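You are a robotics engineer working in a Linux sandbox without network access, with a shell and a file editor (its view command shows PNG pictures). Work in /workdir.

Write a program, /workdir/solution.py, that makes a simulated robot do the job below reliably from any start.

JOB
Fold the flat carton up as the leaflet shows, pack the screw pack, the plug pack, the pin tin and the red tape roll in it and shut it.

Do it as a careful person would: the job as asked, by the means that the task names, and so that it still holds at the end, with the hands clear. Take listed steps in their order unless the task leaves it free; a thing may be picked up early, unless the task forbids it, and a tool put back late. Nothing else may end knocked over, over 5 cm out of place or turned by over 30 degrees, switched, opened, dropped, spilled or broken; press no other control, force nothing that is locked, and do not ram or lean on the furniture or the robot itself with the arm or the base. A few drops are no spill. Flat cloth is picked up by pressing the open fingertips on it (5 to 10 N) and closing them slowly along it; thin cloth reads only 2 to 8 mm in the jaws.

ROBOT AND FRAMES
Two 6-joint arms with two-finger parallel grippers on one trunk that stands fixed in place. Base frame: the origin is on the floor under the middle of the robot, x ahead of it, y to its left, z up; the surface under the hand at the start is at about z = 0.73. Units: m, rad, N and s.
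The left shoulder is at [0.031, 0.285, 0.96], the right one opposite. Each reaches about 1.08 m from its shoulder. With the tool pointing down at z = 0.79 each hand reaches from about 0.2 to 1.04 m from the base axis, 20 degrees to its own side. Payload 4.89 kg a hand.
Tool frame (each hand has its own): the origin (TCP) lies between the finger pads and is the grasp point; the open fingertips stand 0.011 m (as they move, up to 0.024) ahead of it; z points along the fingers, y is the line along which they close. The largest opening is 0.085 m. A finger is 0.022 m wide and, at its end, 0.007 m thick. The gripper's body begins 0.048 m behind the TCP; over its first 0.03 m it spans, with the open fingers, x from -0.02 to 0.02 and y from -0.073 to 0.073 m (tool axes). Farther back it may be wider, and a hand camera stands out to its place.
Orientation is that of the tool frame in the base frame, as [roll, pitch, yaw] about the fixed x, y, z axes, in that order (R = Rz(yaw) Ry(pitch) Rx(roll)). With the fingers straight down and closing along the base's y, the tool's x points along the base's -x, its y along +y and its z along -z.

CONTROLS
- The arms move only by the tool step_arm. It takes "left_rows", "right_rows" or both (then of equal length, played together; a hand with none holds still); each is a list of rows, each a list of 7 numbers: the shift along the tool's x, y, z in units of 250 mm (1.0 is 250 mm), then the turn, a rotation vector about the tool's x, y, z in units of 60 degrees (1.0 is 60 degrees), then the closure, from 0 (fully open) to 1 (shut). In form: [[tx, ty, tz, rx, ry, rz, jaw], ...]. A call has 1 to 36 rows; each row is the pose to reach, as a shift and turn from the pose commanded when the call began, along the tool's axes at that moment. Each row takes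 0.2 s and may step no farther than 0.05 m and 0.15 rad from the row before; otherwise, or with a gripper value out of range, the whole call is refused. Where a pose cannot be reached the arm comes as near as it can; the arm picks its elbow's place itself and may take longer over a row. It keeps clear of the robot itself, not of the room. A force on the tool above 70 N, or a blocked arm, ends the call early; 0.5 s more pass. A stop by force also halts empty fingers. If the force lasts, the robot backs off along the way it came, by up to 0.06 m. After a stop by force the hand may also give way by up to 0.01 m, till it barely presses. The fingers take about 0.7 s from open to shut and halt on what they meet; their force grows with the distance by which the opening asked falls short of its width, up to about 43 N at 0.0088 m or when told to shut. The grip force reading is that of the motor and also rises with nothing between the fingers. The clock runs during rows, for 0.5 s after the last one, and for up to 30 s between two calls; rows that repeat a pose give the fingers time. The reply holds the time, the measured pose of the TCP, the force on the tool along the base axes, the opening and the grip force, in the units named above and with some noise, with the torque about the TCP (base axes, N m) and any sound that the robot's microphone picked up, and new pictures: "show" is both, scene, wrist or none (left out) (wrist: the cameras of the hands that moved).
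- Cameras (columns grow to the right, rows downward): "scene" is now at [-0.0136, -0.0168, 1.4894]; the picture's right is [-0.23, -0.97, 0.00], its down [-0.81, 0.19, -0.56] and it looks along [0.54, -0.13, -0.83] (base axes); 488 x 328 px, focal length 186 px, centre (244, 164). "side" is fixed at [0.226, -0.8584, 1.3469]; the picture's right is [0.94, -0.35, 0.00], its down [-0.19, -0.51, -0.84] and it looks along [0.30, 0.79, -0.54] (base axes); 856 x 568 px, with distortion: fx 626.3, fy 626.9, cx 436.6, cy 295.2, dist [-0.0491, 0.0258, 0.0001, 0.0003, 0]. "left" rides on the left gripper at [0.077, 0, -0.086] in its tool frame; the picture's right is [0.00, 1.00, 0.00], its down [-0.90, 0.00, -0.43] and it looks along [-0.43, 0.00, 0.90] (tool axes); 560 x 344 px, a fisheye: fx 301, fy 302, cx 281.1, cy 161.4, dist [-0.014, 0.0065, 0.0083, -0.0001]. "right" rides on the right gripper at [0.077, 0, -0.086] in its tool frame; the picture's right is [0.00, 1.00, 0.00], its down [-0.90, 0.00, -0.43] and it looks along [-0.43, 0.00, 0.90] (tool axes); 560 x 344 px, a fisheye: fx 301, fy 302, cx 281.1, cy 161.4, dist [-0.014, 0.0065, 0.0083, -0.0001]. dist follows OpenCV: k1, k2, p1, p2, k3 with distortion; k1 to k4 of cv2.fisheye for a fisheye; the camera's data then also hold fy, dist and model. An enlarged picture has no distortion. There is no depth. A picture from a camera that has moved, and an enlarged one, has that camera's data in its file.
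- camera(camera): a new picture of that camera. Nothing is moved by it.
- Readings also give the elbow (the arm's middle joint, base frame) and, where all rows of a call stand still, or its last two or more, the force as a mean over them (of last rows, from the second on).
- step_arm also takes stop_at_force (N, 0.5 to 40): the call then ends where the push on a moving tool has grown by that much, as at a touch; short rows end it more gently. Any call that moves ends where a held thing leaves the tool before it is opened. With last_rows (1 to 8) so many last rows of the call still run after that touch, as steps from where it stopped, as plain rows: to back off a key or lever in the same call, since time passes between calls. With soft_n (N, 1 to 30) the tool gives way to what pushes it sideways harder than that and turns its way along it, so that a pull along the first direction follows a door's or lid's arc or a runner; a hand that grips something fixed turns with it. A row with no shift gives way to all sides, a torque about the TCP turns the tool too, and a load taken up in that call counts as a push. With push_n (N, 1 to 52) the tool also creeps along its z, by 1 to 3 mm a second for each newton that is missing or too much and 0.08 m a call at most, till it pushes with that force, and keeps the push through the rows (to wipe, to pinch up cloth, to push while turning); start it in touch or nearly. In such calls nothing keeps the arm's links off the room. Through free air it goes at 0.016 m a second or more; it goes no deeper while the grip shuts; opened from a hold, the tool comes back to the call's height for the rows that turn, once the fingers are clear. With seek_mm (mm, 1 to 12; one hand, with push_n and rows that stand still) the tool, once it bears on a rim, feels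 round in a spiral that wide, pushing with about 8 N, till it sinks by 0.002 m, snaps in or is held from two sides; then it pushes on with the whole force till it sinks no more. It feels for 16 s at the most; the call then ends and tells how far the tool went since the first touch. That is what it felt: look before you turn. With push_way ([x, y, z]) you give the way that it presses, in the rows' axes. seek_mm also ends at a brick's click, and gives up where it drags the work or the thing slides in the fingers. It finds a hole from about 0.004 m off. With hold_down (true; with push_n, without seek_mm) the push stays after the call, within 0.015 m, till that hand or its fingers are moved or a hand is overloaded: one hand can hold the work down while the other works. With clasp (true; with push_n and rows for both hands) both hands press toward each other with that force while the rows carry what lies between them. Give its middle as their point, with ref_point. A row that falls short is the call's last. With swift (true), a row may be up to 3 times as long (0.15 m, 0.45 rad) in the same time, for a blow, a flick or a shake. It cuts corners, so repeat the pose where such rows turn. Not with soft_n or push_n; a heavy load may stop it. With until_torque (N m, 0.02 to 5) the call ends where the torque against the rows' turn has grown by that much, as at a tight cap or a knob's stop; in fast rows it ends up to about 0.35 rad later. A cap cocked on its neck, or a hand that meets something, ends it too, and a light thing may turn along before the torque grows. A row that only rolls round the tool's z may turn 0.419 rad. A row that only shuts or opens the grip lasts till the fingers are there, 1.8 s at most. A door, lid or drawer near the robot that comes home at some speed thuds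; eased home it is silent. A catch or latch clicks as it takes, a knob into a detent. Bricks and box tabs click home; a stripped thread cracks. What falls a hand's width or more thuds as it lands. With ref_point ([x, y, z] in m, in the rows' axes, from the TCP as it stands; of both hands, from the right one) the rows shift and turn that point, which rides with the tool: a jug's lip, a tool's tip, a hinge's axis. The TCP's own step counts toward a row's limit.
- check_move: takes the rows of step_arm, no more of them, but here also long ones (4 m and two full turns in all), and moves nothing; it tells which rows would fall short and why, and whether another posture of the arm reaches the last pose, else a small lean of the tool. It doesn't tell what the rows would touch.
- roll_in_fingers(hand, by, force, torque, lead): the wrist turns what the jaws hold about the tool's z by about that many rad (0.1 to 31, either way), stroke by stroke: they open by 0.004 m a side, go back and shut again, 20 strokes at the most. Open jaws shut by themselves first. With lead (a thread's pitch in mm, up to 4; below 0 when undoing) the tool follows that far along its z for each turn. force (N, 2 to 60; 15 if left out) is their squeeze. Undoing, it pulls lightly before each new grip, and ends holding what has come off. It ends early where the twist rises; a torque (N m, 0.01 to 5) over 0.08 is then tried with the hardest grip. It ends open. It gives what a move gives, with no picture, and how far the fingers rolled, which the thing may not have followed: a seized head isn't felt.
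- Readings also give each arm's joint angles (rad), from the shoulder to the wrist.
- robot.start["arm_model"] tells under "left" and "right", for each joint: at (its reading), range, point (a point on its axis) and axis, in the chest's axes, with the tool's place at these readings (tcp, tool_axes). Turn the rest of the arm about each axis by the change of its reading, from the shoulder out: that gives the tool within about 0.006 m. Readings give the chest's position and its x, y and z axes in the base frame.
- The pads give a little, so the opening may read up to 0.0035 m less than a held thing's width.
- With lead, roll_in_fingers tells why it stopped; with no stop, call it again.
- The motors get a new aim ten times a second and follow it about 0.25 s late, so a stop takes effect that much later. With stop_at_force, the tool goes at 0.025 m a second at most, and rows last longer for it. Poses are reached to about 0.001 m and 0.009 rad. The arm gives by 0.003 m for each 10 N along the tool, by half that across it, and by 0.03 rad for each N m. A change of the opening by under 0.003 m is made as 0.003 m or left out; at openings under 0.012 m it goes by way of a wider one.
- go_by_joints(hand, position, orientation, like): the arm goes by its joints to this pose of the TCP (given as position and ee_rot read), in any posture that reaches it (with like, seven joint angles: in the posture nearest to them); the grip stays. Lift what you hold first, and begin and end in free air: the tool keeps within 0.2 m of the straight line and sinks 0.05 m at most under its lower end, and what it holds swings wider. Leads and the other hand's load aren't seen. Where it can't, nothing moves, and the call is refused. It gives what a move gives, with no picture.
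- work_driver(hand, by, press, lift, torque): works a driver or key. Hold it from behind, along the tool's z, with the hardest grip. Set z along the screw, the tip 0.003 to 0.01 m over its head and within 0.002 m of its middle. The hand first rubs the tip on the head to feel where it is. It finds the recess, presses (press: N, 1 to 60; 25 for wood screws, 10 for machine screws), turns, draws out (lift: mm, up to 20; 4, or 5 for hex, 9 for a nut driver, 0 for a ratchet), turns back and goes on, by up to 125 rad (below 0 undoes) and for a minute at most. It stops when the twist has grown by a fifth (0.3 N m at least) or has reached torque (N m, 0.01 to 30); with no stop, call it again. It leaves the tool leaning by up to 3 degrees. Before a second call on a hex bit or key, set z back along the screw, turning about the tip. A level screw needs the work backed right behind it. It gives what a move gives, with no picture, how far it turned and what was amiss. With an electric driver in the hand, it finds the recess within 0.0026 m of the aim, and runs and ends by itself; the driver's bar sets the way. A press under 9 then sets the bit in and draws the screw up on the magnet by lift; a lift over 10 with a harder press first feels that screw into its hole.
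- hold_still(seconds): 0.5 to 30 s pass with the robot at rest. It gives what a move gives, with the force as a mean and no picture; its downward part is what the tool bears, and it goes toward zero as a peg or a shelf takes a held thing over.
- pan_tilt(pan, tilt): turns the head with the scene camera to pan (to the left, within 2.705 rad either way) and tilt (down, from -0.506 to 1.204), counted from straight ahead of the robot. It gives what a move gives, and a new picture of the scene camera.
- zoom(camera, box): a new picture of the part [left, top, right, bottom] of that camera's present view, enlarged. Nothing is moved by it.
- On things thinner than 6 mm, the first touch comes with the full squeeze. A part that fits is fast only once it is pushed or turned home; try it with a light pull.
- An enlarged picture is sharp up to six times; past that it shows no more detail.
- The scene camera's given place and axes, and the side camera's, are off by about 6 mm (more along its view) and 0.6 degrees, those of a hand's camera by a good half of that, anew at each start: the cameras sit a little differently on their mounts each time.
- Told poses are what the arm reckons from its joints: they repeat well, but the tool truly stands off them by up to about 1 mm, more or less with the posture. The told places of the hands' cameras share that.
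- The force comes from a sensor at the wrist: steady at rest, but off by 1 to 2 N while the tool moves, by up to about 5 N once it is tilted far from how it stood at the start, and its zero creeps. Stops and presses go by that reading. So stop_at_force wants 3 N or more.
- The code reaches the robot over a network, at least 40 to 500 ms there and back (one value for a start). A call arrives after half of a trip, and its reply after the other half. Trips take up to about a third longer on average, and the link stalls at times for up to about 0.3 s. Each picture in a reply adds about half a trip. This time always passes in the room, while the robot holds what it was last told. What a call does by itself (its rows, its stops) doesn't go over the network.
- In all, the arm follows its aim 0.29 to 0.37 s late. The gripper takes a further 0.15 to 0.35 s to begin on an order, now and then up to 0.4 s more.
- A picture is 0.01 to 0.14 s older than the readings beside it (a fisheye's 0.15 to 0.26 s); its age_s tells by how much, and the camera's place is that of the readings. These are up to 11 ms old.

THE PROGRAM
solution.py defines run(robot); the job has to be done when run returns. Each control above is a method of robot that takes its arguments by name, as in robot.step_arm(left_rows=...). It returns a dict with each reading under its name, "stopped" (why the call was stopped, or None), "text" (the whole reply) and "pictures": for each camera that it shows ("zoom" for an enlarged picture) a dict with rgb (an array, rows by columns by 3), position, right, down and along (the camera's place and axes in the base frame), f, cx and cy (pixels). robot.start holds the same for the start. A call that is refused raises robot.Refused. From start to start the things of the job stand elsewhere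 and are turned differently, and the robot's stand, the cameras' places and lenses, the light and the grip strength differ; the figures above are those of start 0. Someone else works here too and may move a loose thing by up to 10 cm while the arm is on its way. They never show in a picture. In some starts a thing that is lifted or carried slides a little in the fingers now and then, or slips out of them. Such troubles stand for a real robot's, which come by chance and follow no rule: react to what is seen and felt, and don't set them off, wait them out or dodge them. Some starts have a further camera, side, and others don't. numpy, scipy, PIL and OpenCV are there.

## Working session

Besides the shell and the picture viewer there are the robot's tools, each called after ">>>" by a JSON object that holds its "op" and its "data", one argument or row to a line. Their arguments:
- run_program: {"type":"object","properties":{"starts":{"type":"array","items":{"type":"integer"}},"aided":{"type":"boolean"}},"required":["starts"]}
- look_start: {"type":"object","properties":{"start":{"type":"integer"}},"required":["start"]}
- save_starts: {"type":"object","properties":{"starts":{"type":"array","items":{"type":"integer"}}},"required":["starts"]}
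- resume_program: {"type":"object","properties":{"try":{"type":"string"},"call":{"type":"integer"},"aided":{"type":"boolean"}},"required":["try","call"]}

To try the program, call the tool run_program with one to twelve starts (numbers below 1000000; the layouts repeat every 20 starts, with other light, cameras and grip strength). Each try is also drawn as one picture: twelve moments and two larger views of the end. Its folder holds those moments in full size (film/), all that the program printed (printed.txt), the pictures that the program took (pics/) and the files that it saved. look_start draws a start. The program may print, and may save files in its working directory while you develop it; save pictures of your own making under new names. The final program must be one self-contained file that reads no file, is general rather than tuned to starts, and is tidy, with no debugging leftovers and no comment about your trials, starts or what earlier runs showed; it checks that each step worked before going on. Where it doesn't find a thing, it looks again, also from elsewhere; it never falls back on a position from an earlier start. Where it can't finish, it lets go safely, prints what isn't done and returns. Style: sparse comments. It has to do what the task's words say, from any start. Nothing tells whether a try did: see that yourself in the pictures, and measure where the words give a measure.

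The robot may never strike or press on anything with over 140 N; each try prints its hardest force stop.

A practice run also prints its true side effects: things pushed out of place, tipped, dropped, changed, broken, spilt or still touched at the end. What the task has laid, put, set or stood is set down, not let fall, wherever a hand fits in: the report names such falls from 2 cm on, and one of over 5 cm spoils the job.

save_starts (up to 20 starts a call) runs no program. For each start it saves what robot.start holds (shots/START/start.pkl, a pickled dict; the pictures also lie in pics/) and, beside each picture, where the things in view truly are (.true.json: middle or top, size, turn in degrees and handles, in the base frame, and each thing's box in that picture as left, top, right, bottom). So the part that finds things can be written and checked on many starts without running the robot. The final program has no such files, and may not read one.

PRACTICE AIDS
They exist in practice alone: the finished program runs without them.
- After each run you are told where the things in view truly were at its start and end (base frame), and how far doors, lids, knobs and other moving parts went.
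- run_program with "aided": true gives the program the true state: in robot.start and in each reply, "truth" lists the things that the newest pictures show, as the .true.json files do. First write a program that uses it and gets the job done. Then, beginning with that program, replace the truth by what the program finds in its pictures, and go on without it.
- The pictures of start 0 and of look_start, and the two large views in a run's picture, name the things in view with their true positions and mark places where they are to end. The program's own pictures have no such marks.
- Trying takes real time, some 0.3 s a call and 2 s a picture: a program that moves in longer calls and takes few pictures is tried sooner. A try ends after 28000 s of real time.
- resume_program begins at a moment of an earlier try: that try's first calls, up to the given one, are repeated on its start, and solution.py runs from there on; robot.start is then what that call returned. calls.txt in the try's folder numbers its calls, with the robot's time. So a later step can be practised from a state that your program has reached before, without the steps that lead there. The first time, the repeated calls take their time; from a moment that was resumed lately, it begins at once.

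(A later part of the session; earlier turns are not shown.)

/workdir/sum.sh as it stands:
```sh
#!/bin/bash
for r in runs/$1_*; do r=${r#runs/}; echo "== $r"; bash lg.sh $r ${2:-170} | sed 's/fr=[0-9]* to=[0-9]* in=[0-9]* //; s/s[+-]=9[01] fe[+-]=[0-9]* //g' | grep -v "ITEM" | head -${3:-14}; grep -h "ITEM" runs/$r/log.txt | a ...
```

>>> {"op": "run_program", "data": {
  "starts": [100,112,113,114,115,116,117,118],
  "aided": true
}}

```text
start 100: the program ran to its end; ended at 960 s after 334 calls; force stops 0; side effects: red tape roll was let fall 3 cm into its place; picture: runs/053_start100/film.png
truly, at the start (base frame, m): flat carton middle [0.435, -0.019, 0.743], turned 179.0 degrees; screw pack middle [0.62, 0.257, 0.749], turned -106.0 degrees; flat carton inside top [0.435, -0.021, 0.745], turned 179.0 degrees; plug pack middle [0.53, 0.293, 0.752], turned -166.0 degrees; pin tin middle [0.56, -0.468, 0.751], turned -23.0 degrees; red tape roll middle [0.435, -0.402, 0.751], turned -80.0 degrees; flat carton left front ear middle [0.549, 0.084, 0.743], turned to -0.0 degrees (shut 90.0, open 0.0); flat carton inner wall middle [0.438, 0.142, 0.743], turned to 0.0 degrees (shut 90.0, open 0.0); flat carton wall top middle [0.438, 0.114, 0.743], turned to 0.0 degrees (shut 90.0, open 0.0); flat carton front wall middle [0.437, 0.085, 0.743], turned to -0.0 degrees (shut 90.0, open 0.0); flat carton left side middle [0.547, -0.021, 0.743], turned to 0.0 degrees (shut 90.0, open 0.0); flat carton leaflet middle [0.75, -0.027, 0.863], turned -88.0 degrees; flat carton right front ear middle [0.326, 0.088, 0.743], turned to -0.0 degrees (shut 90.0, open 0.0); flat carton left lid wing middle [0.532, -0.227, 0.743], turned to 0.0 degrees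 (shut 90.0, open 0.0); flat carton lid flap middle [0.429, -0.317, 0.743], turned to 0.0 degrees (shut 90.0, open 0.0); flat carton board middle [0.444, -0.091, 0.736], turned -91.0 degrees
truly, at the end (base frame, m): flat carton middle [0.438, -0.021, 0.743], turned 179.0 degrees; screw pack middle [0.477, 0.009, 0.755], turned 178.0 degrees; flat carton inside top [0.438, -0.022, 0.745], turned 179.0 degrees; plug pack middle [0.402, -0.052, 0.755], turned 89.0 degrees; pin tin middle [0.468, -0.051, 0.754], turned 22.0 degrees; red tape roll middle [0.325, -0.398, 0.751], turned -8.0 degrees; flat carton lid flap middle [0.434, -0.26, 0.879], turned to 56.9 degrees (shut 90.0, open 0.0); flat carton lid middle [0.435, -0.201, 0.816], turned to -0.3 degrees (shut 90.0, open 0.0); flat carton left lid wing middle [0.514, -0.194, 0.833], turned to 100.5 degrees (shut 90.0, open 0.0); flat carton right lid wing middle [0.357, -0.191, 0.833], turned to 100.9 degrees (shut 90.0, open 0.0); flat carton wall top middle [0.44, 0.055, 0.793], turned to 91.0 degrees (shut 90.0, open 0.0); flat carton back wall middle [0.437, -0.12, 0.758], turned to 35.8 degrees (shut 90.0, open 0.0); flat carton front wall middle [0.44, 0.059, 0.769], turned to 89.4 degrees (shut 90.0, open 0.0); flat carton inner wall middle [0.44, 0.052, 0.769], turned to 88.2 degrees (shut 90.0, open 0.0); flat carton left back ear middle [0.495, -0.096, 0.768], turned to 93.5 degrees (shut 90.0, open 0.0); flat carton left front ear middle [0.496, 0.054, 0.768], turned to 89.6 degrees (shut 90.0, open 0.0)
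truly, parts that move: flat carton left front ear turns from 90 (shut) to 0 (open) degrees: -0 at the start, -69.5 to 156.9 on the way, 89.6 at the end; flat carton inner wall turns from 90 (shut) to 0 (open) degrees: 0 at the start, 0 to 108.6 on the way, 88.2 at the end; flat carton wall top turns from 90 (shut) to 0 (open) degrees: 0 at the start, 0 to 98.3 on the way, 91 at the end; flat carton front wall turns from 90 (shut) to 0 (open) degrees: -0 at the start, -0 to 90.7 on the way, 89.4 at the end; flat carton left side turns from 90 (shut) to 0 (open) degrees: 0 at the start, 0 to 158.1 on the way, 91.4 at the end; flat carton right front ear turns from 90 (shut) to 0 (open) degrees: -0 at the start, -71.7 to 156.7 on the way, 89.6 at the end; flat carton left lid wing turns from 90 (shut) to 0 (open) degrees: 0 at the start, 0 to 169.3 on the way, 100.5 at the end; flat carton lid flap turns from 90 (shut) to 0 (open) degrees: 0 at the start, -0.9 to 116 on the way, 56.9 at the end
Trying again: out of reach, approached as far as the arm can: row 1 (row 1: the arm would meet the robot's bod
Trying again: out of reach, approached as far as the arm can: row 1 (row 1: the arm would meet the robot's bod
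Trying again: out of reach, approached as far as the arm can: row 1 (row 1: the arm would meet the robot's bod
Trying again: out of reach, approached as far as the arm can: row 1 (row 1: the arm would meet the robot's bod
Trying again: out of reach, approached as far as the arm can: row 1 (row 1: the arm would meet the robot's bod
Trying again: out of reach, approached as far as the arm can: row 1 (row 1: the arm would meet the robot's bod
Trying again: out of reach, approached as far as the arm can: row 1 (row 1: the arm would meet the robot's bod
Trying again: out of reach, approached as far as the arm can: row 1 (row 1: the arm would meet the robot's bod
Stopped: it did not work in several tries. Not done: pack the four things, shut the lid

start 112: the program ran to its end; ended at 754 s after 250 calls; force stops 0; side effects: none; picture: runs/053_start112/film.png
truly, at the start (base frame, m): flat carton middle [0.615, 0.068, 0.743], turned -179.0 degrees; screw pack middle [0.585, 0.368, 0.752], turned 132.0 degrees; flat carton inside top [0.615, 0.066, 0.745], turned -179.0 degrees; plug pack middle [0.711, 0.411, 0.747], turned -177.0 degrees; pin tin middle [0.686, -0.324, 0.751], turned -121.0 degrees; red tape roll middle [0.576, -0.379, 0.751], turned -87.0 degrees; flat carton lid flap middle [0.619, -0.23, 0.743], turned to 0.0 degrees (shut 90.0, open 0.0); flat carton left lid wing middle [0.719, -0.138, 0.743], turned to 0.0 degrees (shut 90.0, open 0.0); flat carton lid middle [0.617, -0.136, 0.743], turned to 0.0 degrees (shut 90.0, open 0.0); flat carton inner wall middle [0.613, 0.228, 0.743], turned to 0.0 degrees (shut 90.0, open 0.0); flat carton right lid wing middle [0.516, -0.14, 0.743], turned to 0.0 degrees (shut 90.0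, open 0.0); flat carton wall top middle [0.613, 0.2, 0.743], turned to 0.0 degrees (shut 90.0, open 0.0); flat carton left back ear middle [0.728, -0.035, 0.743], turned to 0.0 degrees (shut 90.0, open 0.0); flat carton back wall middle [0.616, -0.037, 0.743], turned to -0.0 degrees (shut 90.0, open 0.0); flat carton left front ear middle [0.725, 0.174, 0.743], turned to -0.0 degrees (shut 90.0, open 0.0); flat carton front wall middle [0.614, 0.172, 0.743], turned to -0.0 degrees (shut 90.0, open 0.0)
truly, at the end (base frame, m): flat carton middle [0.618, 0.066, 0.743], turned -179.0 degrees; screw pack middle [0.654, 0.096, 0.755], turned 91.0 degrees; flat carton inside top [0.618, 0.065, 0.745], turned -179.0 degrees; plug pack middle [0.582, 0.034, 0.755], turned 91.0 degrees; pin tin middle [0.65, 0.035, 0.754], turned -31.0 degrees; red tape roll middle [0.588, 0.094, 0.754], turned 5.0 degrees; flat carton right back ear middle [0.561, -0.01, 0.768], turned to 89.5 degrees (shut 90.0, open 0.0); flat carton right front ear middle [0.56, 0.141, 0.768], turned to 89.6 degrees (shut 90.0, open 0.0); flat carton wall top middle [0.617, 0.142, 0.794], turned to 89.7 degrees (shut 90.0, open 0.0); flat carton front wall middle [0.617, 0.146, 0.769], turned to 89.4 degrees (shut 90.0, open 0.0); flat carton back wall middle [0.62, -0.014, 0.769], turned to 87.6 degrees (shut 90.0, open 0.0); flat carton inner wall middle [0.617, 0.139, 0.769], turned to 89.5 degrees (shut 90.0, open 0.0); flat carton lid flap middle [0.617, 0.134, 0.767], turned to 85.1 degrees (shut 90.0, open 0.0); flat carton left front ear middle [0.674, 0.143, 0.768], turned to 89.6 degrees (shut 90.0, open 0.0); flat carton board middle [0.626, -0.004, 0.736], turned -89.0 degrees; flat carton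 right lid wing middle [0.539, 0.06, 0.771], turned to 97.6 degrees (shut 90.0, open 0.0)
truly, parts that move: flat carton lid flap turns from 90 (shut) to 0 (open) degrees: 0 at the start, -2.9 to 114.1 on the way, 85.1 at the end; flat carton left lid wing turns from 90 (shut) to 0 (open) degrees: 0 at the start, 0 to 162.9 on the way, 96.1 at the end; flat carton lid turns from 90 (shut) to 0 (open) degrees: 0 at the start, -0.9 to 94.6 on the way, 94.6 at the end; flat carton inner wall turns from 90 (shut) to 0 (open) degrees: 0 at the start, 0 to 110.4 on the way, 89.5 at the end; flat carton right lid wing turns from 90 (shut) to 0 (open) degrees: 0 at the start, 0 to 165.8 on the way, 97.6 at the end; flat carton wall top turns from 90 (shut) to 0 (open) degrees: 0 at the start, 0 to 98.2 on the way, 89.7 at the end; flat carton left back ear turns from 90 (shut) to 0 (open) degrees: 0 at the start, -69.6 to 160 on the way, 89.5 at the end; flat carton back wall turns from 90 (shut) to 0 (open) degrees: -0 at the start, -1.2 to 90.6 on the way, 87.6 at the end
The carton is folded, packed and shut.

start 113: the program ran to its end; ended at 983 s after 360 calls; force stops 0; side effects: red tape roll was let fall 3 cm into its place; picture: runs/053_start113/film.png
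truly, at the start (base frame, m): flat carton middle [0.457, 0.064, 0.743], turned 179.0 degrees; screw pack middle [0.607, 0.357, 0.752], turned 15.0 degrees; flat carton inside top [0.457, 0.062, 0.745], turned 179.0 degrees; plug pack middle [0.486, 0.356, 0.752], turned 134.0 degrees; pin tin middle [0.566, -0.425, 0.747], turned -158.0 degrees; red tape roll middle [0.491, -0.37, 0.751], turned 164.0 degrees; flat carton left lid wing middle [0.553, -0.145, 0.743], turned to 0.0 degrees (shut 90.0, open 0.0); flat carton lid flap middle [0.45, -0.234, 0.743], turned to 0.0 degrees (shut 90.0, open 0.0); flat carton inner wall middle [0.461, 0.224, 0.743], turned to 0.0 degrees (shut 90.0, open 0.0); flat carton wall top middle [0.46, 0.196, 0.743], turned to 0.0 degrees (shut 90.0, open 0.0); flat carton left front ear middle [0.571, 0.166, 0.743], turned to -0.0 degrees (shut 90.0, open 0.0); flat carton front wall middle [0.459, 0.168, 0.743], turned to -0.0 degrees (shut 90.0, open 0.0); flat carton leaflet middle [0.764, -0.077, 0.863], turned -90.0 degrees; flat carton lid middle [0.452, -0.139, 0.743], turned to 0.0 degrees (shut 90.0, open 0.0); flat carton left back ear middle [0.566, -0.043, 0.743], turned to 0.0 degrees (shut 90.0, open 0.0); flat carton right front ear middle [0.348, 0.172, 0.743], turned to -0.0 degrees (shut 90.0, open 0.0)
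truly, at the end (base frame, m): flat carton middle [0.456, 0.062, 0.743], turned 178.0 degrees; screw pack middle [0.494, 0.091, 0.755], turned -92.0 degrees; flat carton inside top [0.456, 0.06, 0.745], turned 178.0 degrees; plug pack middle [0.419, 0.031, 0.755], turned -92.0 degrees; pin tin middle [0.487, 0.03, 0.754], turned 22.0 degrees; red tape roll middle [0.318, -0.367, 0.751], turned -138.0 degrees; flat carton lid flap middle [0.449, -0.177, 0.879], turned to 55.9 degrees (shut 90.0, open 0.0); flat carton lid middle [0.451, -0.119, 0.814], turned to 4.4 degrees (shut 90.0, open 0.0); flat carton left lid wing middle [0.53, -0.112, 0.832], turned to 99.3 degrees (shut 90.0, open 0.0); flat carton right lid wing middle [0.372, -0.108, 0.832], turned to 98.9 degrees (shut 90.0, open 0.0); flat carton wall top middle [0.458, 0.138, 0.793], turned to 91.0 degrees (shut 90.0, open 0.0); flat carton back wall middle [0.453, -0.038, 0.757], turned to 32.3 degrees (shut 90.0, open 0.0); flat carton front wall middle [0.459, 0.141, 0.769], turned to 89.4 degrees (shut 90.0, open 0.0); flat carton right front ear middle [0.402, 0.14, 0.768], turned to 89.6 degrees (shut 90.0, open 0.0); flat carton inner wall middle [0.458, 0.134, 0.769], turned to 88.2 degrees (shut 90.0, open 0.0); flat carton left back ear middle [0.512, -0.012, 0.768], turned to 96.4 degrees (shut 90.0, open 0.0)
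truly, parts that move: flat carton left lid wing turns from 90 (shut) to 0 (open) degrees: 0 at the start, 0 to 167.5 on the way, 99.3 at the end; flat carton lid flap turns from 90 (shut) to 0 (open) degrees: 0 at the start, -2 to 115.1 on the way, 55.9 at the end; flat carton inner wall turns from 90 (shut) to 0 (open) degrees: 0 at the start, 0 to 108.5 on the way, 88.2 at the end; flat carton wall top turns from 90 (shut) to 0 (open) degrees: 0 at the start, 0 to 98.4 on the way, 91 at the end; flat carton left front ear turns from 90 (shut) to 0 (open) degrees: -0 at the start, -69.9 to 157.7 on the way, 89.6 at the end; flat carton front wall turns from 90 (shut) to 0 (open) degrees: -0 at the start, -0 to 90.8 on the way, 89.4 at the end; flat carton lid turns from 90 (shut) to 0 (open) degrees: 0 at the start, -1 to 16.1 on the way, 4.4 at the end; flat carton left back ear turns from 90 (shut) to 0 (open) degrees: 0 at the start, -69.8 to 164.5 on the way, 96.4 at the end
Trying again: the plug pack slipped
Trying again: the plug pack slipped
Trying again: out of reach, approached as far as the arm can: row 1 (row 1: the arm would meet the robot's bod
Trying again: out of reach, approached as far as the arm can: row 1 (row 1: the arm would meet the robot's bod
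Trying again: out of reach, approached as far as the arm can: row 1 (row 1: the arm would meet the robot's bod
Trying again: out of reach, approached as far as the arm can: row 1 (row 1: the arm would meet the robot's bod
Trying again: out of reach, approached as far as the arm can: row 1 (row 1: the arm would meet the robot's bod
Trying again: out of reach, approached as far as the arm can: row 1 (row 1: the arm would meet the robot's bod
Trying again: out of reach, approached as far as the arm can: row 1 (row 1: the arm would meet the robot's bod
Trying again: out of reach, approached as far as the arm can: row 1 (row 1: the arm would meet the robot's bod
Stopped: it did not work in several tries. Not done: pack the four things, shut the lid

start 114: the program ran to its end; ended at 695 s after 247 calls; force stops 0; side effects: none; picture: runs/053_start114/film.png
truly, at the start (base frame, m): flat carton middle [0.505, 0.095, 0.743], turned 180.0 degrees; screw pack middle [0.585, 0.417, 0.752], turned -118.0 degrees; flat carton inside top [0.505, 0.094, 0.745], turned 180.0 degrees; plug pack middle [0.442, 0.345, 0.752], turned -62.0 degrees; pin tin middle [0.521, -0.392, 0.747], turned 87.0 degrees; red tape roll middle [0.498, -0.264, 0.751], turned -34.0 degrees; flat carton leaflet middle [0.823, -0.027, 0.863], turned -90.0 degrees; flat carton left lid wing middle [0.605, -0.112, 0.743], turned to 0.0 degrees (shut 90.0, open 0.0); flat carton left back ear middle [0.616, -0.009, 0.743], turned to 0.0 degrees (shut 90.0, open 0.0); flat carton lid flap middle [0.503, -0.202, 0.743], turned to 0.0 degrees (shut 90.0, open 0.0); flat carton lid middle [0.504, -0.108, 0.743], turned to 0.0 degrees (shut 90.0, open 0.0); flat carton back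 wall middle [0.504, -0.009, 0.743], turned to -0.0 degrees (shut 90.0, open 0.0); flat carton left front ear middle [0.617, 0.2, 0.743], turned to -0.0 degrees (shut 90.0, open 0.0); flat carton inner wall middle [0.506, 0.256, 0.743], turned to 0.0 degrees (shut 90.0, open 0.0); flat carton board middle [0.515, 0.024, 0.736], turned -90.0 degrees; flat carton wall top middle [0.506, 0.228, 0.743], turned to -0.0 degrees (shut 90.0, open 0.0)
truly, at the end (base frame, m): flat carton middle [0.507, 0.094, 0.743], turned 178.0 degrees; screw pack middle [0.545, 0.122, 0.755], turned 88.0 degrees; flat carton inside top [0.507, 0.092, 0.745], turned 178.0 degrees; plug pack middle [0.468, 0.064, 0.755], turned -92.0 degrees; pin tin middle [0.537, 0.063, 0.754], turned -125.0 degrees; red tape roll middle [0.476, 0.125, 0.754], turned 52.0 degrees; flat carton wall top middle [0.509, 0.17, 0.794], turned to 89.9 degrees (shut 90.0, open 0.0); flat carton right front ear middle [0.452, 0.172, 0.768], turned to 89.6 degrees (shut 90.0, open 0.0); flat carton back wall middle [0.504, 0.014, 0.769], turned to 87.6 degrees (shut 90.0, open 0.0); flat carton right back ear middle [0.446, 0.02, 0.768], turned to 89.5 degrees (shut 90.0, open 0.0); flat carton front wall middle [0.509, 0.173, 0.769], turned to 89.4 degrees (shut 90.0, open 0.0); flat carton inner wall middle [0.509, 0.166, 0.769], turned to 89.3 degrees (shut 90.0, open 0.0); flat carton lid flap middle [0.509, 0.162, 0.767], turned to 85.1 degrees (shut 90.0, open 0.0); flat carton left back ear middle [0.562, 0.016, 0.768], turned to 89.5 degrees (shut 90.0, open 0.0); flat carton left front ear middle [0.566, 0.168, 0.768], turned to 89.6 degrees (shut 90.0, open 0.0); flat carton board middle [0.515, 0.024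, 0.736], turned -90.0 degrees
truly, parts that move: flat carton left lid wing turns from 90 (shut) to 0 (open) degrees: 0 at the start, 0 to 168.5 on the way, 99.6 at the end; flat carton left back ear turns from 90 (shut) to 0 (open) degrees: 0 at the start, -71 to 160.9 on the way, 89.5 at the end; flat carton lid flap turns from 90 (shut) to 0 (open) degrees: 0 at the start, -3.5 to 113.6 on the way, 85.1 at the end; flat carton lid turns from 90 (shut) to 0 (open) degrees: 0 at the start, -1 to 94.6 on the way, 94.6 at the end; flat carton back wall turns from 90 (shut) to 0 (open) degrees: -0 at the start, -0 to 90.6 on the way, 87.6 at the end; flat carton left front ear turns from 90 (shut) to 0 (open) degrees: -0 at the start, -71 to 156.6 on the way, 89.6 at the end; flat carton inner wall turns from 90 (shut) to 0 (open) degrees: 0 at the start, 0 to 109 on the way, 89.3 at the end; flat carton wall top turns from 90 (shut) to 0 (open) degrees: -0 at the start, -0 to 98.4 on the way, 89.9 at the end
The carton is folded, packed and shut.

start 115: the program ran to its end; ended at 706 s after 251 calls; force stops 0; side effects: none; picture: runs/053_start115/film.png
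truly, at the start (base frame, m): flat carton middle [0.597, 0.134, 0.743], turned -177.0 degrees; screw pack middle [0.729, 0.353, 0.752], turned -53.0 degrees; flat carton inside top [0.597, 0.133, 0.745], turned -177.0 degrees; plug pack middle [0.631, 0.424, 0.752], turned -12.0 degrees; pin tin middle [0.78, -0.242, 0.751], turned 40.0 degrees; red tape roll middle [0.658, -0.244, 0.751], turned -81.0 degrees; flat carton inner wall middle [0.589, 0.295, 0.743], turned to 0.0 degrees (shut 90.0, open 0.0); flat carton wall top middle [0.591, 0.267, 0.743], turned to 0.0 degrees (shut 90.0, open 0.0); flat carton front wall middle [0.592, 0.238, 0.743], turned to -0.0 degrees (shut 90.0, open 0.0); flat carton left front ear middle [0.703, 0.244, 0.743], turned to -0.0 degrees (shut 90.0, open 0.0); flat carton right front ear middle [0.481, 0.234, 0.743], turned to -0.0 degrees (shut 90.0, open 0.0); flat carton right lid wing middle [0.505, -0.077, 0.743], turned to 0.0 degrees (shut 90.0, open 0.0); flat carton lid middle [0.606, -0.069, 0.743], turned to 0.0 degrees (shut 90.0, open 0.0); flat carton lid flap middle [0.611, -0.163, 0.743], turned to 0.0 degrees (shut 90.0, open 0.0); flat carton back wall middle [0.602, 0.03, 0.743], turned to -0.0 degrees (shut 90.0, open 0.0); flat carton right back ear middle [0.49, 0.026, 0.743], turned to 0.0 degrees (shut 90.0, open 0.0)
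truly, at the end (base frame, m): flat carton middle [0.599, 0.133, 0.743], turned -178.0 degrees; screw pack middle [0.635, 0.165, 0.755], turned -88.0 degrees; flat carton inside top [0.599, 0.131, 0.745], turned -178.0 degrees; plug pack middle [0.563, 0.1, 0.755], turned -88.0 degrees; pin tin middle [0.631, 0.104, 0.754], turned 131.0 degrees; red tape roll middle [0.567, 0.163, 0.754], turned -5.0 degrees; flat carton right back ear middle [0.544, 0.055, 0.768], turned to 89.5 degrees (shut 90.0, open 0.0); flat carton right front ear middle [0.54, 0.207, 0.768], turned to 89.6 degrees (shut 90.0, open 0.0); flat carton wall top middle [0.597, 0.209, 0.793], turned to 90.8 degrees (shut 90.0, open 0.0); flat carton front wall middle [0.596, 0.212, 0.769], turned to 89.4 degrees (shut 90.0, open 0.0); flat carton back wall middle [0.602, 0.053, 0.769], turned to 87.6 degrees (shut 90.0, open 0.0); flat carton inner wall middle [0.597, 0.205, 0.769], turned to 88.4 degrees (shut 90.0, open 0.0); flat carton lid flap middle [0.597, 0.201, 0.768], turned to 85.4 degrees (shut 90.0, open 0.0); flat carton left front ear middle [0.653, 0.211, 0.768], turned to 89.6 degrees (shut 90.0, open 0.0); flat carton left back ear middle [0.66, 0.059, 0.768], turned to 89.5 degrees (shut 90.0, open 0.0); flat carton board middle [0.61, 0.063, 0.736], turned -87.0 degrees
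truly, parts that move: flat carton inner wall turns from 90 (shut) to 0 (open) degrees: 0 at the start, 0 to 109.1 on the way, 88.4 at the end; flat carton wall top turns from 90 (shut) to 0 (open) degrees: 0 at the start, 0 to 98.4 on the way, 90.8 at the end; flat carton front wall turns from 90 (shut) to 0 (open) degrees: -0 at the start, -0 to 90.9 on the way, 89.4 at the end; flat carton left front ear turns from 90 (shut) to 0 (open) degrees: -0 at the start, -68.2 to 158 on the way, 89.6 at the end; flat carton right front ear turns from 90 (shut) to 0 (open) degrees: -0 at the start, -71.2 to 155.8 on the way, 89.6 at the end; flat carton right lid wing turns from 90 (shut) to 0 (open) degrees: 0 at the start, 0 to 168.8 on the way, 99.3 at the end; flat carton lid turns from 90 (shut) to 0 (open) degrees: 0 at the start, -0.9 to 94.3 on the way, 94.3 at the end; flat carton lid flap turns from 90 (shut) to 0 (open) degrees: 0 at the start, -1.6 to 115.9 on the way, 85.4 at the end
The carton is folded, packed and shut.

start 116: the program ran to its end; ended at 854 s after 286 calls; force stops 0; side effects: none; picture: runs/053_start116/film.png
truly, at the start (base frame, m): flat carton middle [0.521, 0.135, 0.743], turned -174.0 degrees; screw pack middle [0.43, 0.398, 0.752], turned 161.0 degrees; flat carton inside top [0.522, 0.133, 0.745], turned -174.0 degrees; plug pack middle [0.604, 0.384, 0.752], turned -118.0 degrees; pin tin middle [0.687, -0.279, 0.749], turned 142.0 degrees; red tape roll middle [0.495, -0.289, 0.751], turned 18.0 degrees; flat carton lid flap middle [0.554, -0.161, 0.743], turned to 0.0 degrees (shut 90.0, open 0.0); flat carton lid middle [0.544, -0.067, 0.743], turned to 0.0 degrees (shut 90.0, open 0.0); flat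 carton right lid wing middle [0.444, -0.082, 0.743], turned to 0.0 degrees (shut 90.0, open 0.0); flat carton left lid wing middle [0.645, -0.059, 0.743], turned to 0.0 degrees (shut 90.0, open 0.0); flat carton back wall middle [0.533, 0.031, 0.743], turned to -0.0 degrees (shut 90.0, open 0.0); flat carton board middle [0.504, 0.024, 0.736], turned -87.0 degrees; flat carton right back ear middle [0.422, 0.019, 0.743], turned to 0.0 degrees (shut 90.0, open 0.0); flat carton left back ear middle [0.644, 0.044, 0.743], turned to 0.0 degrees (shut 90.0, open 0.0); flat carton leaflet middle [0.798, -0.011, 0.863], turned -90.0 degrees; flat carton right side middle [0.41, 0.122, 0.743], turned to 0.0 degrees (shut 90.0, open 0.0)
truly, at the end (base frame, m): flat carton middle [0.523, 0.131, 0.743], turned -174.0 degrees; screw pack middle [0.558, 0.163, 0.755], turned 96.0 degrees; flat carton inside top [0.523, 0.129, 0.745], turned -174.0 degrees; plug pack middle [0.49, 0.096, 0.755], turned 95.0 degrees; pin tin middle [0.556, 0.103, 0.754], turned 77.0 degrees; red tape roll middle [0.489, 0.156, 0.754], turned 133.0 degrees; flat carton wall top middle [0.515, 0.206, 0.793], turned to 90.7 degrees (shut 90.0, open 0.0); flat carton right back ear middle [0.473, 0.049, 0.768], turned to 89.5 degrees (shut 90.0, open 0.0); flat carton front wall middle [0.515, 0.21, 0.769], turned to 89.4 degrees (shut 90.0, open 0.0); flat carton board middle [0.504, 0.024, 0.736], turned -87.0 degrees; flat carton right front ear middle [0.459, 0.2, 0.768], turned to 89.6 degrees (shut 90.0, open 0.0); flat carton back wall middle [0.531, 0.051, 0.769], turned to 87.6 degrees (shut 90.0, open 0.0); flat carton inner wall middle [0.516, 0.203, 0.769], turned to 88.5 degrees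 (shut 90.0, open 0.0); flat carton lid flap middle [0.516, 0.198, 0.767], turned to 85.0 degrees (shut 90.0, open 0.0); flat carton left front ear middle [0.572, 0.212, 0.768], turned to 89.6 degrees (shut 90.0, open 0.0); flat carton left back ear middle [0.589, 0.061, 0.768], turned to 89.5 degrees (shut 90.0, open 0.0)
truly, parts that move: flat carton lid flap turns from 90 (shut) to 0 (open) degrees: 0 at the start, -2.1 to 114.9 on the way, 85 at the end; flat carton lid turns from 90 (shut) to 0 (open) degrees: 0 at the start, -1.2 to 94.7 on the way, 94.7 at the end; flat carton right lid wing turns from 90 (shut) to 0 (open) degrees: 0 at the start, 0 to 165.5 on the way, 97.4 at the end; flat carton left lid wing turns from 90 (shut) to 0 (open) degrees: 0 at the start, 0 to 166.5 on the way, 97.7 at the end; flat carton back wall turns from 90 (shut) to 0 (open) degrees: -0 at the start, -0 to 90.7 on the way, 87.6 at the end; flat carton right back ear turns from 90 (shut) to 0 (open) degrees: 0 at the start, -70.5 to 161 on the way, 89.5 at the end; flat carton left back ear turns from 90 (shut) to 0 (open) degrees: 0 at the start, -71.3 to 161.7 on the way, 89.5 at the end; flat carton right side turns from 90 (shut) to 0 (open) degrees: 0 at the start, 0 to 158.4 on the way, 90.7 at the end
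Trying again: the pin tin slipped
Trying again: the pin tin slipped
Trying again: the red tape roll is not rightly between the fingers
The carton is folded, packed and shut.

start 117: the program ran to its end; ended at 733 s after 255 calls; force stops 0; side effects: none; picture: runs/053_start117/film.png
truly, at the start (base frame, m): flat carton middle [0.609, 0.119, 0.743], turned -180.0 degrees; screw pack middle [0.716, 0.422, 0.752], turned 159.0 degrees; flat carton inside top [0.609, 0.117, 0.745], turned -180.0 degrees; plug pack middle [0.563, 0.356, 0.752], turned 11.0 degrees; pin tin middle [0.797, -0.267, 0.746], turned -101.0 degrees; red tape roll middle [0.677, -0.264, 0.751], turned -154.0 degrees; flat carton lid flap middle [0.611, -0.179, 0.743], turned to 0.0 degrees (shut 90.0, open 0.0); flat carton lid middle [0.61, -0.084, 0.743], turned to 0.0 degrees (shut 90.0, open 0.0); flat carton left lid wing middle [0.711, -0.087, 0.743], turned to 0.0 degrees (shut 90.0, open 0.0); flat carton right lid wing middle [0.509, -0.088, 0.743], turned to 0.0 degrees (shut 90.0, open 0.0); flat carton back wall middle [0.609, 0.015, 0.743], turned to -0.0 degrees (shut 90.0, open 0.0); flat carton left back ear middle [0.721, 0.016, 0.743], turned to 0.0 degrees (shut 90.0, open 0.0); flat carton right back ear middle [0.498, 0.015, 0.743], turned to 0.0 degrees (shut 90.0, open 0.0); flat carton board middle [0.619, 0.048, 0.736], turned -90.0 degrees; flat carton right front ear middle [0.496, 0.223, 0.743], turned to -0.0 degrees (shut 90.0, open 0.0); flat carton inner wall middle [0.608, 0.28, 0.743], turned to 0.0 degrees (shut 90.0, open 0.0)
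truly, at the end (base frame, m): flat carton middle [0.609, 0.115, 0.743], turned -179.0 degrees; screw pack middle [0.644, 0.145, 0.755], turned 91.0 degrees; flat carton inside top [0.609, 0.114, 0.745], turned -179.0 degrees; plug pack middle [0.573, 0.082, 0.755], turned -89.0 degrees; pin tin middle [0.64, 0.087, 0.754], turned -10.0 degrees; red tape roll middle [0.575, 0.142, 0.754], turned -80.0 degrees; flat carton right back ear middle [0.553, 0.038, 0.768], turned to 90.4 degrees (shut 90.0, open 0.0); flat carton right front ear middle [0.55, 0.19, 0.768], turned to 89.6 degrees (shut 90.0, open 0.0); flat carton wall top middle [0.607, 0.191, 0.793], turned to 90.9 degrees (shut 90.0, open 0.0); flat carton front wall middle [0.607, 0.195, 0.769], turned to 89.4 degrees (shut 90.0, open 0.0); flat carton back wall middle [0.611, 0.035, 0.769], turned to 87.7 degrees (shut 90.0, open 0.0); flat carton inner wall middle [0.607, 0.188, 0.769], turned to 88.3 degrees (shut 90.0, open 0.0); flat carton lid flap middle [0.607, 0.183, 0.766], turned to 84.9 degrees (shut 90.0, open 0.0); flat carton left front ear middle [0.663, 0.193, 0.768], turned to 89.6 degrees (shut 90.0, open 0.0); flat carton right lid wing middle [0.529, 0.109, 0.771], turned to 98.3 degrees (shut 90.0, open 0.0); flat carton left back ear middle [0.668, 0.041, 0.768], turned to 90.2 degrees (shut 90.0, open 0.0)
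truly, parts that move: flat carton lid flap turns from 90 (shut) to 0 (open) degrees: 0 at the start, -1 to 116.6 on the way, 84.9 at the end; flat carton lid turns from 90 (shut) to 0 (open) degrees: 0 at the start, -0.9 to 94.8 on the way, 94.8 at the end; flat carton left lid wing turns from 90 (shut) to 0 (open) degrees: 0 at the start, 0 to 164.8 on the way, 97.2 at the end; flat carton right lid wing turns from 90 (shut) to 0 (open) degrees: 0 at the start, 0 to 165.9 on the way, 98.3 at the end; flat carton back wall turns from 90 (shut) to 0 (open) degrees: -0 at the start, -0 to 90.7 on the way, 87.7 at the end; flat carton left back ear turns from 90 (shut) to 0 (open) degrees: 0 at the start, -69.9 to 160.9 on the way, 90.2 at the end; flat carton right back ear turns from 90 (shut) to 0 (open) degrees: 0 at the start, -71.1 to 162.1 on the way, 90.4 at the end; flat carton right front ear turns from 90 (shut) to 0 (open) degrees: -0 at the start, -71.1 to 155.5 on the way, 89.6 at the end
The carton is folded, packed and shut.

start 118: the program ran to its end; ended at 770 s after 252 calls; force stops 0; side effects: none; picture: runs/053_start118/film.png
truly, at the start (base frame, m): flat carton middle [0.504, 0.033, 0.743], turned -179.0 degrees; screw pack middle [0.679, 0.339, 0.749], turned 163.0 degrees; flat carton inside top [0.505, 0.032, 0.745], turned -179.0 degrees; plug pack middle [0.487, 0.374, 0.748], turned 176.0 degrees; pin tin middle [0.689, -0.3, 0.749], turned -137.0 degrees; red tape roll middle [0.46, -0.355, 0.751], turned 24.0 degrees; flat carton left lid wing middle [0.611, -0.17, 0.743], turned to 0.0 degrees (shut 90.0, open 0.0); flat carton lid middle [0.51, -0.17, 0.743], turned to 0.0 degrees (shut 90.0, open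 0.0); flat carton lid flap middle [0.512, -0.264, 0.743], turned to 0.0 degrees (shut 90.0, open 0.0); flat carton left back ear middle [0.619, -0.067, 0.743], turned to 0.0 degrees (shut 90.0, open 0.0); flat carton back wall middle [0.507, -0.071, 0.743], turned to -0.0 degrees (shut 90.0, open 0.0); flat carton leaflet middle [0.81, -0.034, 0.863], turned -88.0 degrees; flat carton board middle [0.516, -0.038, 0.736], turned -89.0 degrees; flat carton right lid wing middle [0.409, -0.176, 0.743], turned to 0.0 degrees (shut 90.0, open 0.0); flat carton inner wall middle [0.5, 0.194, 0.743], turned to 0.0 degrees (shut 90.0, open 0.0); flat carton wall top middle [0.501, 0.166, 0.743], turned to 0.0 degrees (shut 90.0, open 0.0)
truly, at the end (base frame, m): flat carton middle [0.506, 0.022, 0.743], turned -179.0 degrees; screw pack middle [0.543, 0.053, 0.755], turned 91.0 degrees; flat carton inside top [0.506, 0.02, 0.745], turned -179.0 degrees; plug pack middle [0.471, -0.01, 0.755], turned 91.0 degrees; pin tin middle [0.538, -0.009, 0.754], turned -56.0 degrees; red tape roll middle [0.474, 0.05, 0.754], turned 129.0 degrees; flat carton wall top middle [0.505, 0.098, 0.794], turned to 82.1 degrees (shut 90.0, open 0.0); flat carton right back ear middle [0.449, -0.055, 0.768], turned to 89.5 degrees (shut 90.0, open 0.0); flat carton back wall middle [0.507, -0.058, 0.769], turned to 87.6 degrees (shut 90.0, open 0.0); flat carton right front ear middle [0.448, 0.097, 0.768], turned to 89.6 degrees (shut 90.0, open 0.0); flat carton front wall middle [0.505, 0.101, 0.769], turned to 89.5 degrees (shut 90.0, open 0.0); flat carton inner wall middle [0.505, 0.094, 0.77], turned to 97.0 degrees (shut 90.0, open 0.0); flat carton lid flap middle [0.505, 0.089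, 0.768], turned to 85.4 degrees (shut 90.0, open 0.0); flat carton left front ear middle [0.561, 0.099, 0.768], turned to 89.6 degrees (shut 90.0, open 0.0); flat carton left back ear middle [0.565, -0.053, 0.768], turned to 89.5 degrees (shut 90.0, open 0.0); flat carton board middle [0.516, -0.038, 0.736], turned -89.0 degrees
truly, parts that move: flat carton left lid wing turns from 90 (shut) to 0 (open) degrees: 0 at the start, 0 to 166.6 on the way, 98 at the end; flat carton lid turns from 90 (shut) to 0 (open) degrees: 0 at the start, -1 to 94.4 on the way, 94.4 at the end; flat carton lid flap turns from 90 (shut) to 0 (open) degrees: 0 at the start, -0.9 to 115.9 on the way, 85.4 at the end; flat carton left back ear turns from 90 (shut) to 0 (open) degrees: 0 at the start, -71.9 to 161.6 on the way, 89.5 at the end; flat carton back wall turns from 90 (shut) to 0 (open) degrees: -0 at the start, -1 to 90.7 on the way, 87.6 at the end; flat carton right lid wing turns from 90 (shut) to 0 (open) degrees: 0 at the start, 0 to 167.1 on the way, 98.6 at the end; flat carton inner wall turns from 90 (shut) to 0 (open) degrees: 0 at the start, 0 to 108.9 on the way, 97 at the end; flat carton wall top turns from 90 (shut) to 0 (open) degrees: 0 at the start, 0 to 98.4 on the way, 82.1 at the end
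The carton is folded, packed and shut.
```

```bash
cd /workdir; for r in 053_start100 053_start113; do echo == $r; n=$(grep -n "ITEM red" runs/$r/log.txt | head -1 | cut -d: -f1); sed -n "$n,$((n+34))p" runs/$r/log.txt | sed 's/stops so far.*//; s/fr=[0-9]* to=[0-9]* in=[0-9]* //; s/s[+-]=9[01] fe[+-]=[0-9]* //g; s/be[+-]=[0-9]* //g; s/||.*//' | cut -c1-230; done
```

```text
== 053_start100
   ITEM red tape roll right [ 0.436 -0.403  0.751] tilt 7 share 0.99 (array([-0.9,  0.8,  0. ]), 0)
   GRASP room=73 yaw=-15 gap=68
#213 t=637 look:569<take:1072 | B tip=[0.1, 383.4, 58.3] F=[0, 0, 0] gap=68.8
#214 t=638 take:1077<pack:1146 | B tip=[0.1, 382.0, 36.3] F=[0, 0, 0] gap=68.8
#215 t=641 touch:529<take:1078 | B tip=[-3.7, 382.5, 8.4] F=[0, 0, 0] gap=68.8
#216 t=643 grip:538<take:1082 | B tip=[-3.9, 382.4, 3.9] F=[0, 0, 0] gap=49.8
#227 t=659 carry:1115<pack:1147 | B tip=[108.6, 382.2, 36.1] F=[0, 0, 1] gap=49.8 ERR=421mm,0d STOP out of reach, approached as far as the arm can: row 1 (row 1
#227 t=659 carry:1115<pack:1147 | B tip=[108.6, 382.2, 36.1] F=[0, 0, 1] gap=49.8 ERR=421mm,0d STOP out of reach, approached as far as the arm can: row 1 (row 1
#227 t=659 carry:1115<pack:1147 | B tip=[108.6, 382.2, 36.1] F=[0, 0, 1] gap=49.8 ERR=421mm,0d STOP out of reach, approached as far as the arm can: row 1 (row 1
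#227 t=659 carry:1115<pack:1147 | B tip=[108.6, 382.2, 36.1] F=[0, 0, 1] gap=49.8 ERR=421mm,0d STOP out of reach, approached as far as the arm can: row 1 (row 1
#227 t=659 carry:1115<pack:1147 | B tip=[108.6, 382.2, 36.1] F=[0, 0, 1] gap=49.8 ERR=421mm,0d STOP out of reach, approached as far as the arm can: row 1 (row 1
#227 t=659 carry:1115<pack:1147 | B tip=[108.6, 382.2, 36.1] F=[0, 0, 1] gap=49.8 ERR=421mm,0d STOP out of reach, approached as far as the arm can: row 1 (row 1
#227 t=659 carry:1115<pack:1147 | B tip=[108.6, 382.2, 36.1] F=[0, 0, 1] gap=49.8 ERR=421mm,0d STOP out of reach, approached as far as the arm can: row 1 (row 1
#227 t=659 carry:1115<pack:1147 | B tip=[108.6, 382.2, 36.1] F=[0, 0, 1] gap=49.8 ERR=421mm,0d STOP out of reach, approached as far as the arm can: row 1 (row 1
#227 t=659 carry:1115<pack:1147 | B tip=[108.6, 382.2, 36.1] F=[0, 0, 1] gap=49.8 ERR=421mm,0d STOP out of reach, approached as far as the arm can: row 1 (row 1
#227 t=659 carry:1115<pack:1147 | B tip=[108.6, 382.2, 36.1] F=[0, 0, 1] gap=49.8 ERR=421mm,0d STOP out of reach, approached as far as the arm can: row 1 (row 1
#227 t=659 carry:1115<pack:1147 | B tip=[108.6, 382.2, 36.1] F=[0, 0, 1] gap=49.8 ERR=421mm,0d STOP out of reach, approached as far as the arm can: row 1 (row 1
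PRINT Trying again: out of reach, approached as far as the arm can: row 1 (row 1: the arm would meet the robot's body; short by 0.02 m and 0.0 rad)
#236 t=668 touch:529<withdraw:558 | B tip=[108.6, 382.2, 36.1] F=[0, 0, 0] gap=49.8 ERR=48mm,0d STOP out of reach, approached as far as the arm can: row 1 (row 1
#236 t=668 touch:529<withdraw:558 | B tip=[108.6, 382.2, 36.1] F=[0, 0, 0] gap=49.8 ERR=48mm,0d STOP out of reach, approached as far as the arm can: row 1 (row 1
#236 t=668 touch:529<withdraw:558 | B tip=[108.6, 382.2, 36.1] F=[0, 0, 0] gap=49.8 ERR=48mm,0d STOP out of reach, approached as far as the arm can: row 1 (row 1
#236 t=668 touch:529<withdraw:558 | B tip=[108.6, 382.2, 36.1] F=[0, 0, 0] gap=49.8 ERR=48mm,0d STOP out of reach, approached as far as the arm can: row 1 (row 1
#236 t=668 touch:529<withdraw:558 | B tip=[108.6, 382.2, 36.1] F=[0, 0, 0] gap=49.8 ERR=48mm,0d STOP out of reach, approached as far as the arm can: row 1 (row 1
#236 t=668 touch:529<withdraw:558 | B tip=[108.6, 382.2, 36.1] F=[0, 0, 0] gap=49.8 ERR=48mm,0d STOP out of reach, approached as far as the arm can: row 1 (row 1
#236 t=668 touch:529<withdraw:558 | B tip=[108.6, 382.2, 36.1] F=[0, 0, 0] gap=49.8 ERR=48mm,0d STOP out of reach, approached as far as the arm can: row 1 (row 1
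#236 t=668 touch:529<withdraw:558 | B tip=[108.6, 382.2, 36.1] F=[0, 0, 0] gap=49.8 ERR=48mm,0d STOP out of reach, approached as far as the arm can: row 1 (row 1
#236 t=668 touch:529<withdraw:558 | B tip=[108.6, 382.2, 36.1] F=[0, 0, 0] gap=49.8 ERR=48mm,0d STOP out of reach, approached as far as the arm can: row 1 (row 1
#237 t=670 withdraw:561<attempt:1159 | B tip=[108.6, 382.2, 39.2] F=[0, 0, 0] gap=63.8
#238 t=672 withdraw:564<attempt:1159 | B tip=[109.5, 381.8, 168.7] F=[0, 0, 0] gap=63.8
#239 t=677 look:569<look_over:590 | B tip=[31.1, -0.0, 157.4] F=[0, 0, 0] gap=84.0 ERR=3mm,0d
   SURVEY moved=(-0.2,0.0,0.0) share=0.90 w+=101 w-=101 ba=36 li=1 fl=55 
#240 t=682 look:569<look_over:590 | B tip=[28.5, 39.2, 158.9] F=[0, 0, 0] gap=84.0
   SURVEY moved=(0.5,-0.2,-0.0) share=0.87 w+=102 w-=101 ba=35 li=1 fl=55 
#241 t=686 look:569<look_over:590 | B tip=[27.8, -40.0, 158.5] F=[0, 0, 0] gap=84.0
   SURVEY moved=(-0.2,0.3,0.0) share=0.80 w+=102 w-=102 ba=33 li=-0 fl=55 
== 053_start113
   ITEM red tape roll right [ 0.493 -0.37   0.751] tilt 8 share 0.97 (array([-2.3, -0. , -0.3]), 0)
   GRASP room=125 yaw=-30 gap=68
#239 t=684 look:569<take:1072 | B tip=[-45.2, 433.0, 58.9] F=[0, 0, 0] gap=68.1
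#240 t=685 take:1077<pack:1146 | B tip=[-46.5, 431.8, 37.6] F=[0, 1, 0] gap=68.1
#241 t=687 touch:529<take:1078 | B tip=[-47.8, 431.0, 8.5] F=[0, 0, 0] gap=68.1
#242 t=689 grip:538<take:1082 | B tip=[-48.0, 430.8, 4.2] F=[0, 0, 0] gap=49.9
#253 t=703 carry:1115<pack:1147 | B tip=[127.2, 431.2, 36.1] F=[0, 0, 0] gap=49.9 ERR=472mm,0d STOP out of reach, approached as far as the arm can: row 1 (row 1
#253 t=703 carry:1115<pack:1147 | B tip=[127.2, 431.2, 36.1] F=[0, 0, 0] gap=49.9 ERR=472mm,0d STOP out of reach, approached as far as the arm can: row 1 (row 1
#253 t=703 carry:1115<pack:1147 | B tip=[127.2, 431.2, 36.1] F=[0, 0, 0] gap=49.9 ERR=472mm,0d STOP out of reach, approached as far as the arm can: row 1 (row 1
#253 t=703 carry:1115<pack:1147 | B tip=[127.2, 431.2, 36.1] F=[0, 0, 0] gap=49.9 ERR=472mm,0d STOP out of reach, approached as far as the arm can: row 1 (row 1
#253 t=703 carry:1115<pack:1147 | B tip=[127.2, 431.2, 36.1] F=[0, 0, 0] gap=49.9 ERR=472mm,0d STOP out of reach, approached as far as the arm can: row 1 (row 1
#253 t=703 carry:1115<pack:1147 | B tip=[127.2, 431.2, 36.1] F=[0, 0, 0] gap=49.9 ERR=472mm,0d STOP out of reach, approached as far as the arm can: row 1 (row 1
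#253 t=703 carry:1115<pack:1147 | B tip=[127.2, 431.2, 36.1] F=[0, 0, 0] gap=49.9 ERR=472mm,0d STOP out of reach, approached as far as the arm can: row 1 (row 1
#253 t=703 carry:1115<pack:1147 | B tip=[127.2, 431.2, 36.1] F=[0, 0, 0] gap=49.9 ERR=472mm,0d STOP out of reach, approached as far as the arm can: row 1 (row 1
#253 t=703 carry:1115<pack:1147 | B tip=[127.2, 431.2, 36.1] F=[0, 0, 0] gap=49.9 ERR=472mm,0d STOP out of reach, approached as far as the arm can: row 1 (row 1
#253 t=703 carry:1115<pack:1147 | B tip=[127.2, 431.2, 36.1] F=[0, 0, 0] gap=49.9 ERR=472mm,0d STOP out of reach, approached as far as the arm can: row 1 (row 1
#253 t=703 carry:1115<pack:1147 | B tip=[127.2, 431.2, 36.1] F=[0, 0, 0] gap=49.9 ERR=472mm,0d STOP out of reach, approached as far as the arm can: row 1 (row 1
PRINT Trying again: out of reach, approached as far as the arm can: row 1 (row 1: the arm would meet the robot's body; short by 0.026 m and 0.0 rad)
#261 t=710 touch:529<withdraw:558 | B tip=[127.2, 431.2, 36.1] F=[0, 1, 0] gap=49.9 ERR=48mm,0d STOP out of reach, approached as far as the arm can: row 1 (row 1
#261 t=710 touch:529<withdraw:558 | B tip=[127.2, 431.2, 36.1] F=[0, 1, 0] gap=49.9 ERR=48mm,0d STOP out of reach, approached as far as the arm can: row 1 (row 1
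#261 t=710 touch:529<withdraw:558 | B tip=[127.2, 431.2, 36.1] F=[0, 1, 0] gap=49.9 ERR=48mm,0d STOP out of reach, approached as far as the arm can: row 1 (row 1
#261 t=710 touch:529<withdraw:558 | B tip=[127.2, 431.2, 36.1] F=[0, 1, 0] gap=49.9 ERR=48mm,0d STOP out of reach, approached as far as the arm can: row 1 (row 1
#261 t=710 touch:529<withdraw:558 | B tip=[127.2, 431.2, 36.1] F=[0, 1, 0] gap=49.9 ERR=48mm,0d STOP out of reach, approached as far as the arm can: row 1 (row 1
#261 t=710 touch:529<withdraw:558 | B tip=[127.2, 431.2, 36.1] F=[0, 1, 0] gap=49.9 ERR=48mm,0d STOP out of reach, approached as far as the arm can: row 1 (row 1
#261 t=710 touch:529<withdraw:558 | B tip=[127.2, 431.2, 36.1] F=[0, 1, 0] gap=49.9 ERR=48mm,0d STOP out of reach, approached as far as the arm can: row 1 (row 1
#261 t=710 touch:529<withdraw:558 | B tip=[127.2, 431.2, 36.1] F=[0, 1, 0] gap=49.9 ERR=48mm,0d STOP out of reach, approached as far as the arm can: row 1 (row 1
#262 t=712 withdraw:561<attempt:1159 | B tip=[127.2, 431.2, 39.3] F=[0, 0, 0] gap=63.9
#263 t=714 withdraw:564<attempt:1159 | B tip=[127.5, 430.7, 169.1] F=[0, 0, 0] gap=63.9
#264 t=718 look:569<look_over:590 | B tip=[29.3, -0.2, 158.0] F=[0, 1, 0] gap=84.9
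   SURVEY moved=(-0.1,-0.2,0.0) share=0.87 w+=104 w-=101 ba=31 li=5 fl=55 
#265 t=723 look:569<look_over:590 | B tip=[30.4, 39.7, 158.5] F=[0, 0, 0] gap=84.9
   SURVEY moved=(-0.0,-0.2,-0.1) share=0.90 w+=105 w-=101 ba=32 li=4 fl=55 
#266 t=726 look:569<look_over:590 | B tip=[30.1, -40.8, 159.0] F=[-1, 0, 0] gap=84.9
   SURVEY moved=(0.0,0.5,0.0) share=0.87 w+=105 w-=102 ba=33 li=4 fl=55 
#267 t=730 look:569<look_out:580 | F tip=[-87.8, -110.2, 307.6] F=[0, 0, 1] gap=85.0 | B tip=[-94.8, 229.8, 307.8] F=[-1, 1, 0] gap=84.9
```

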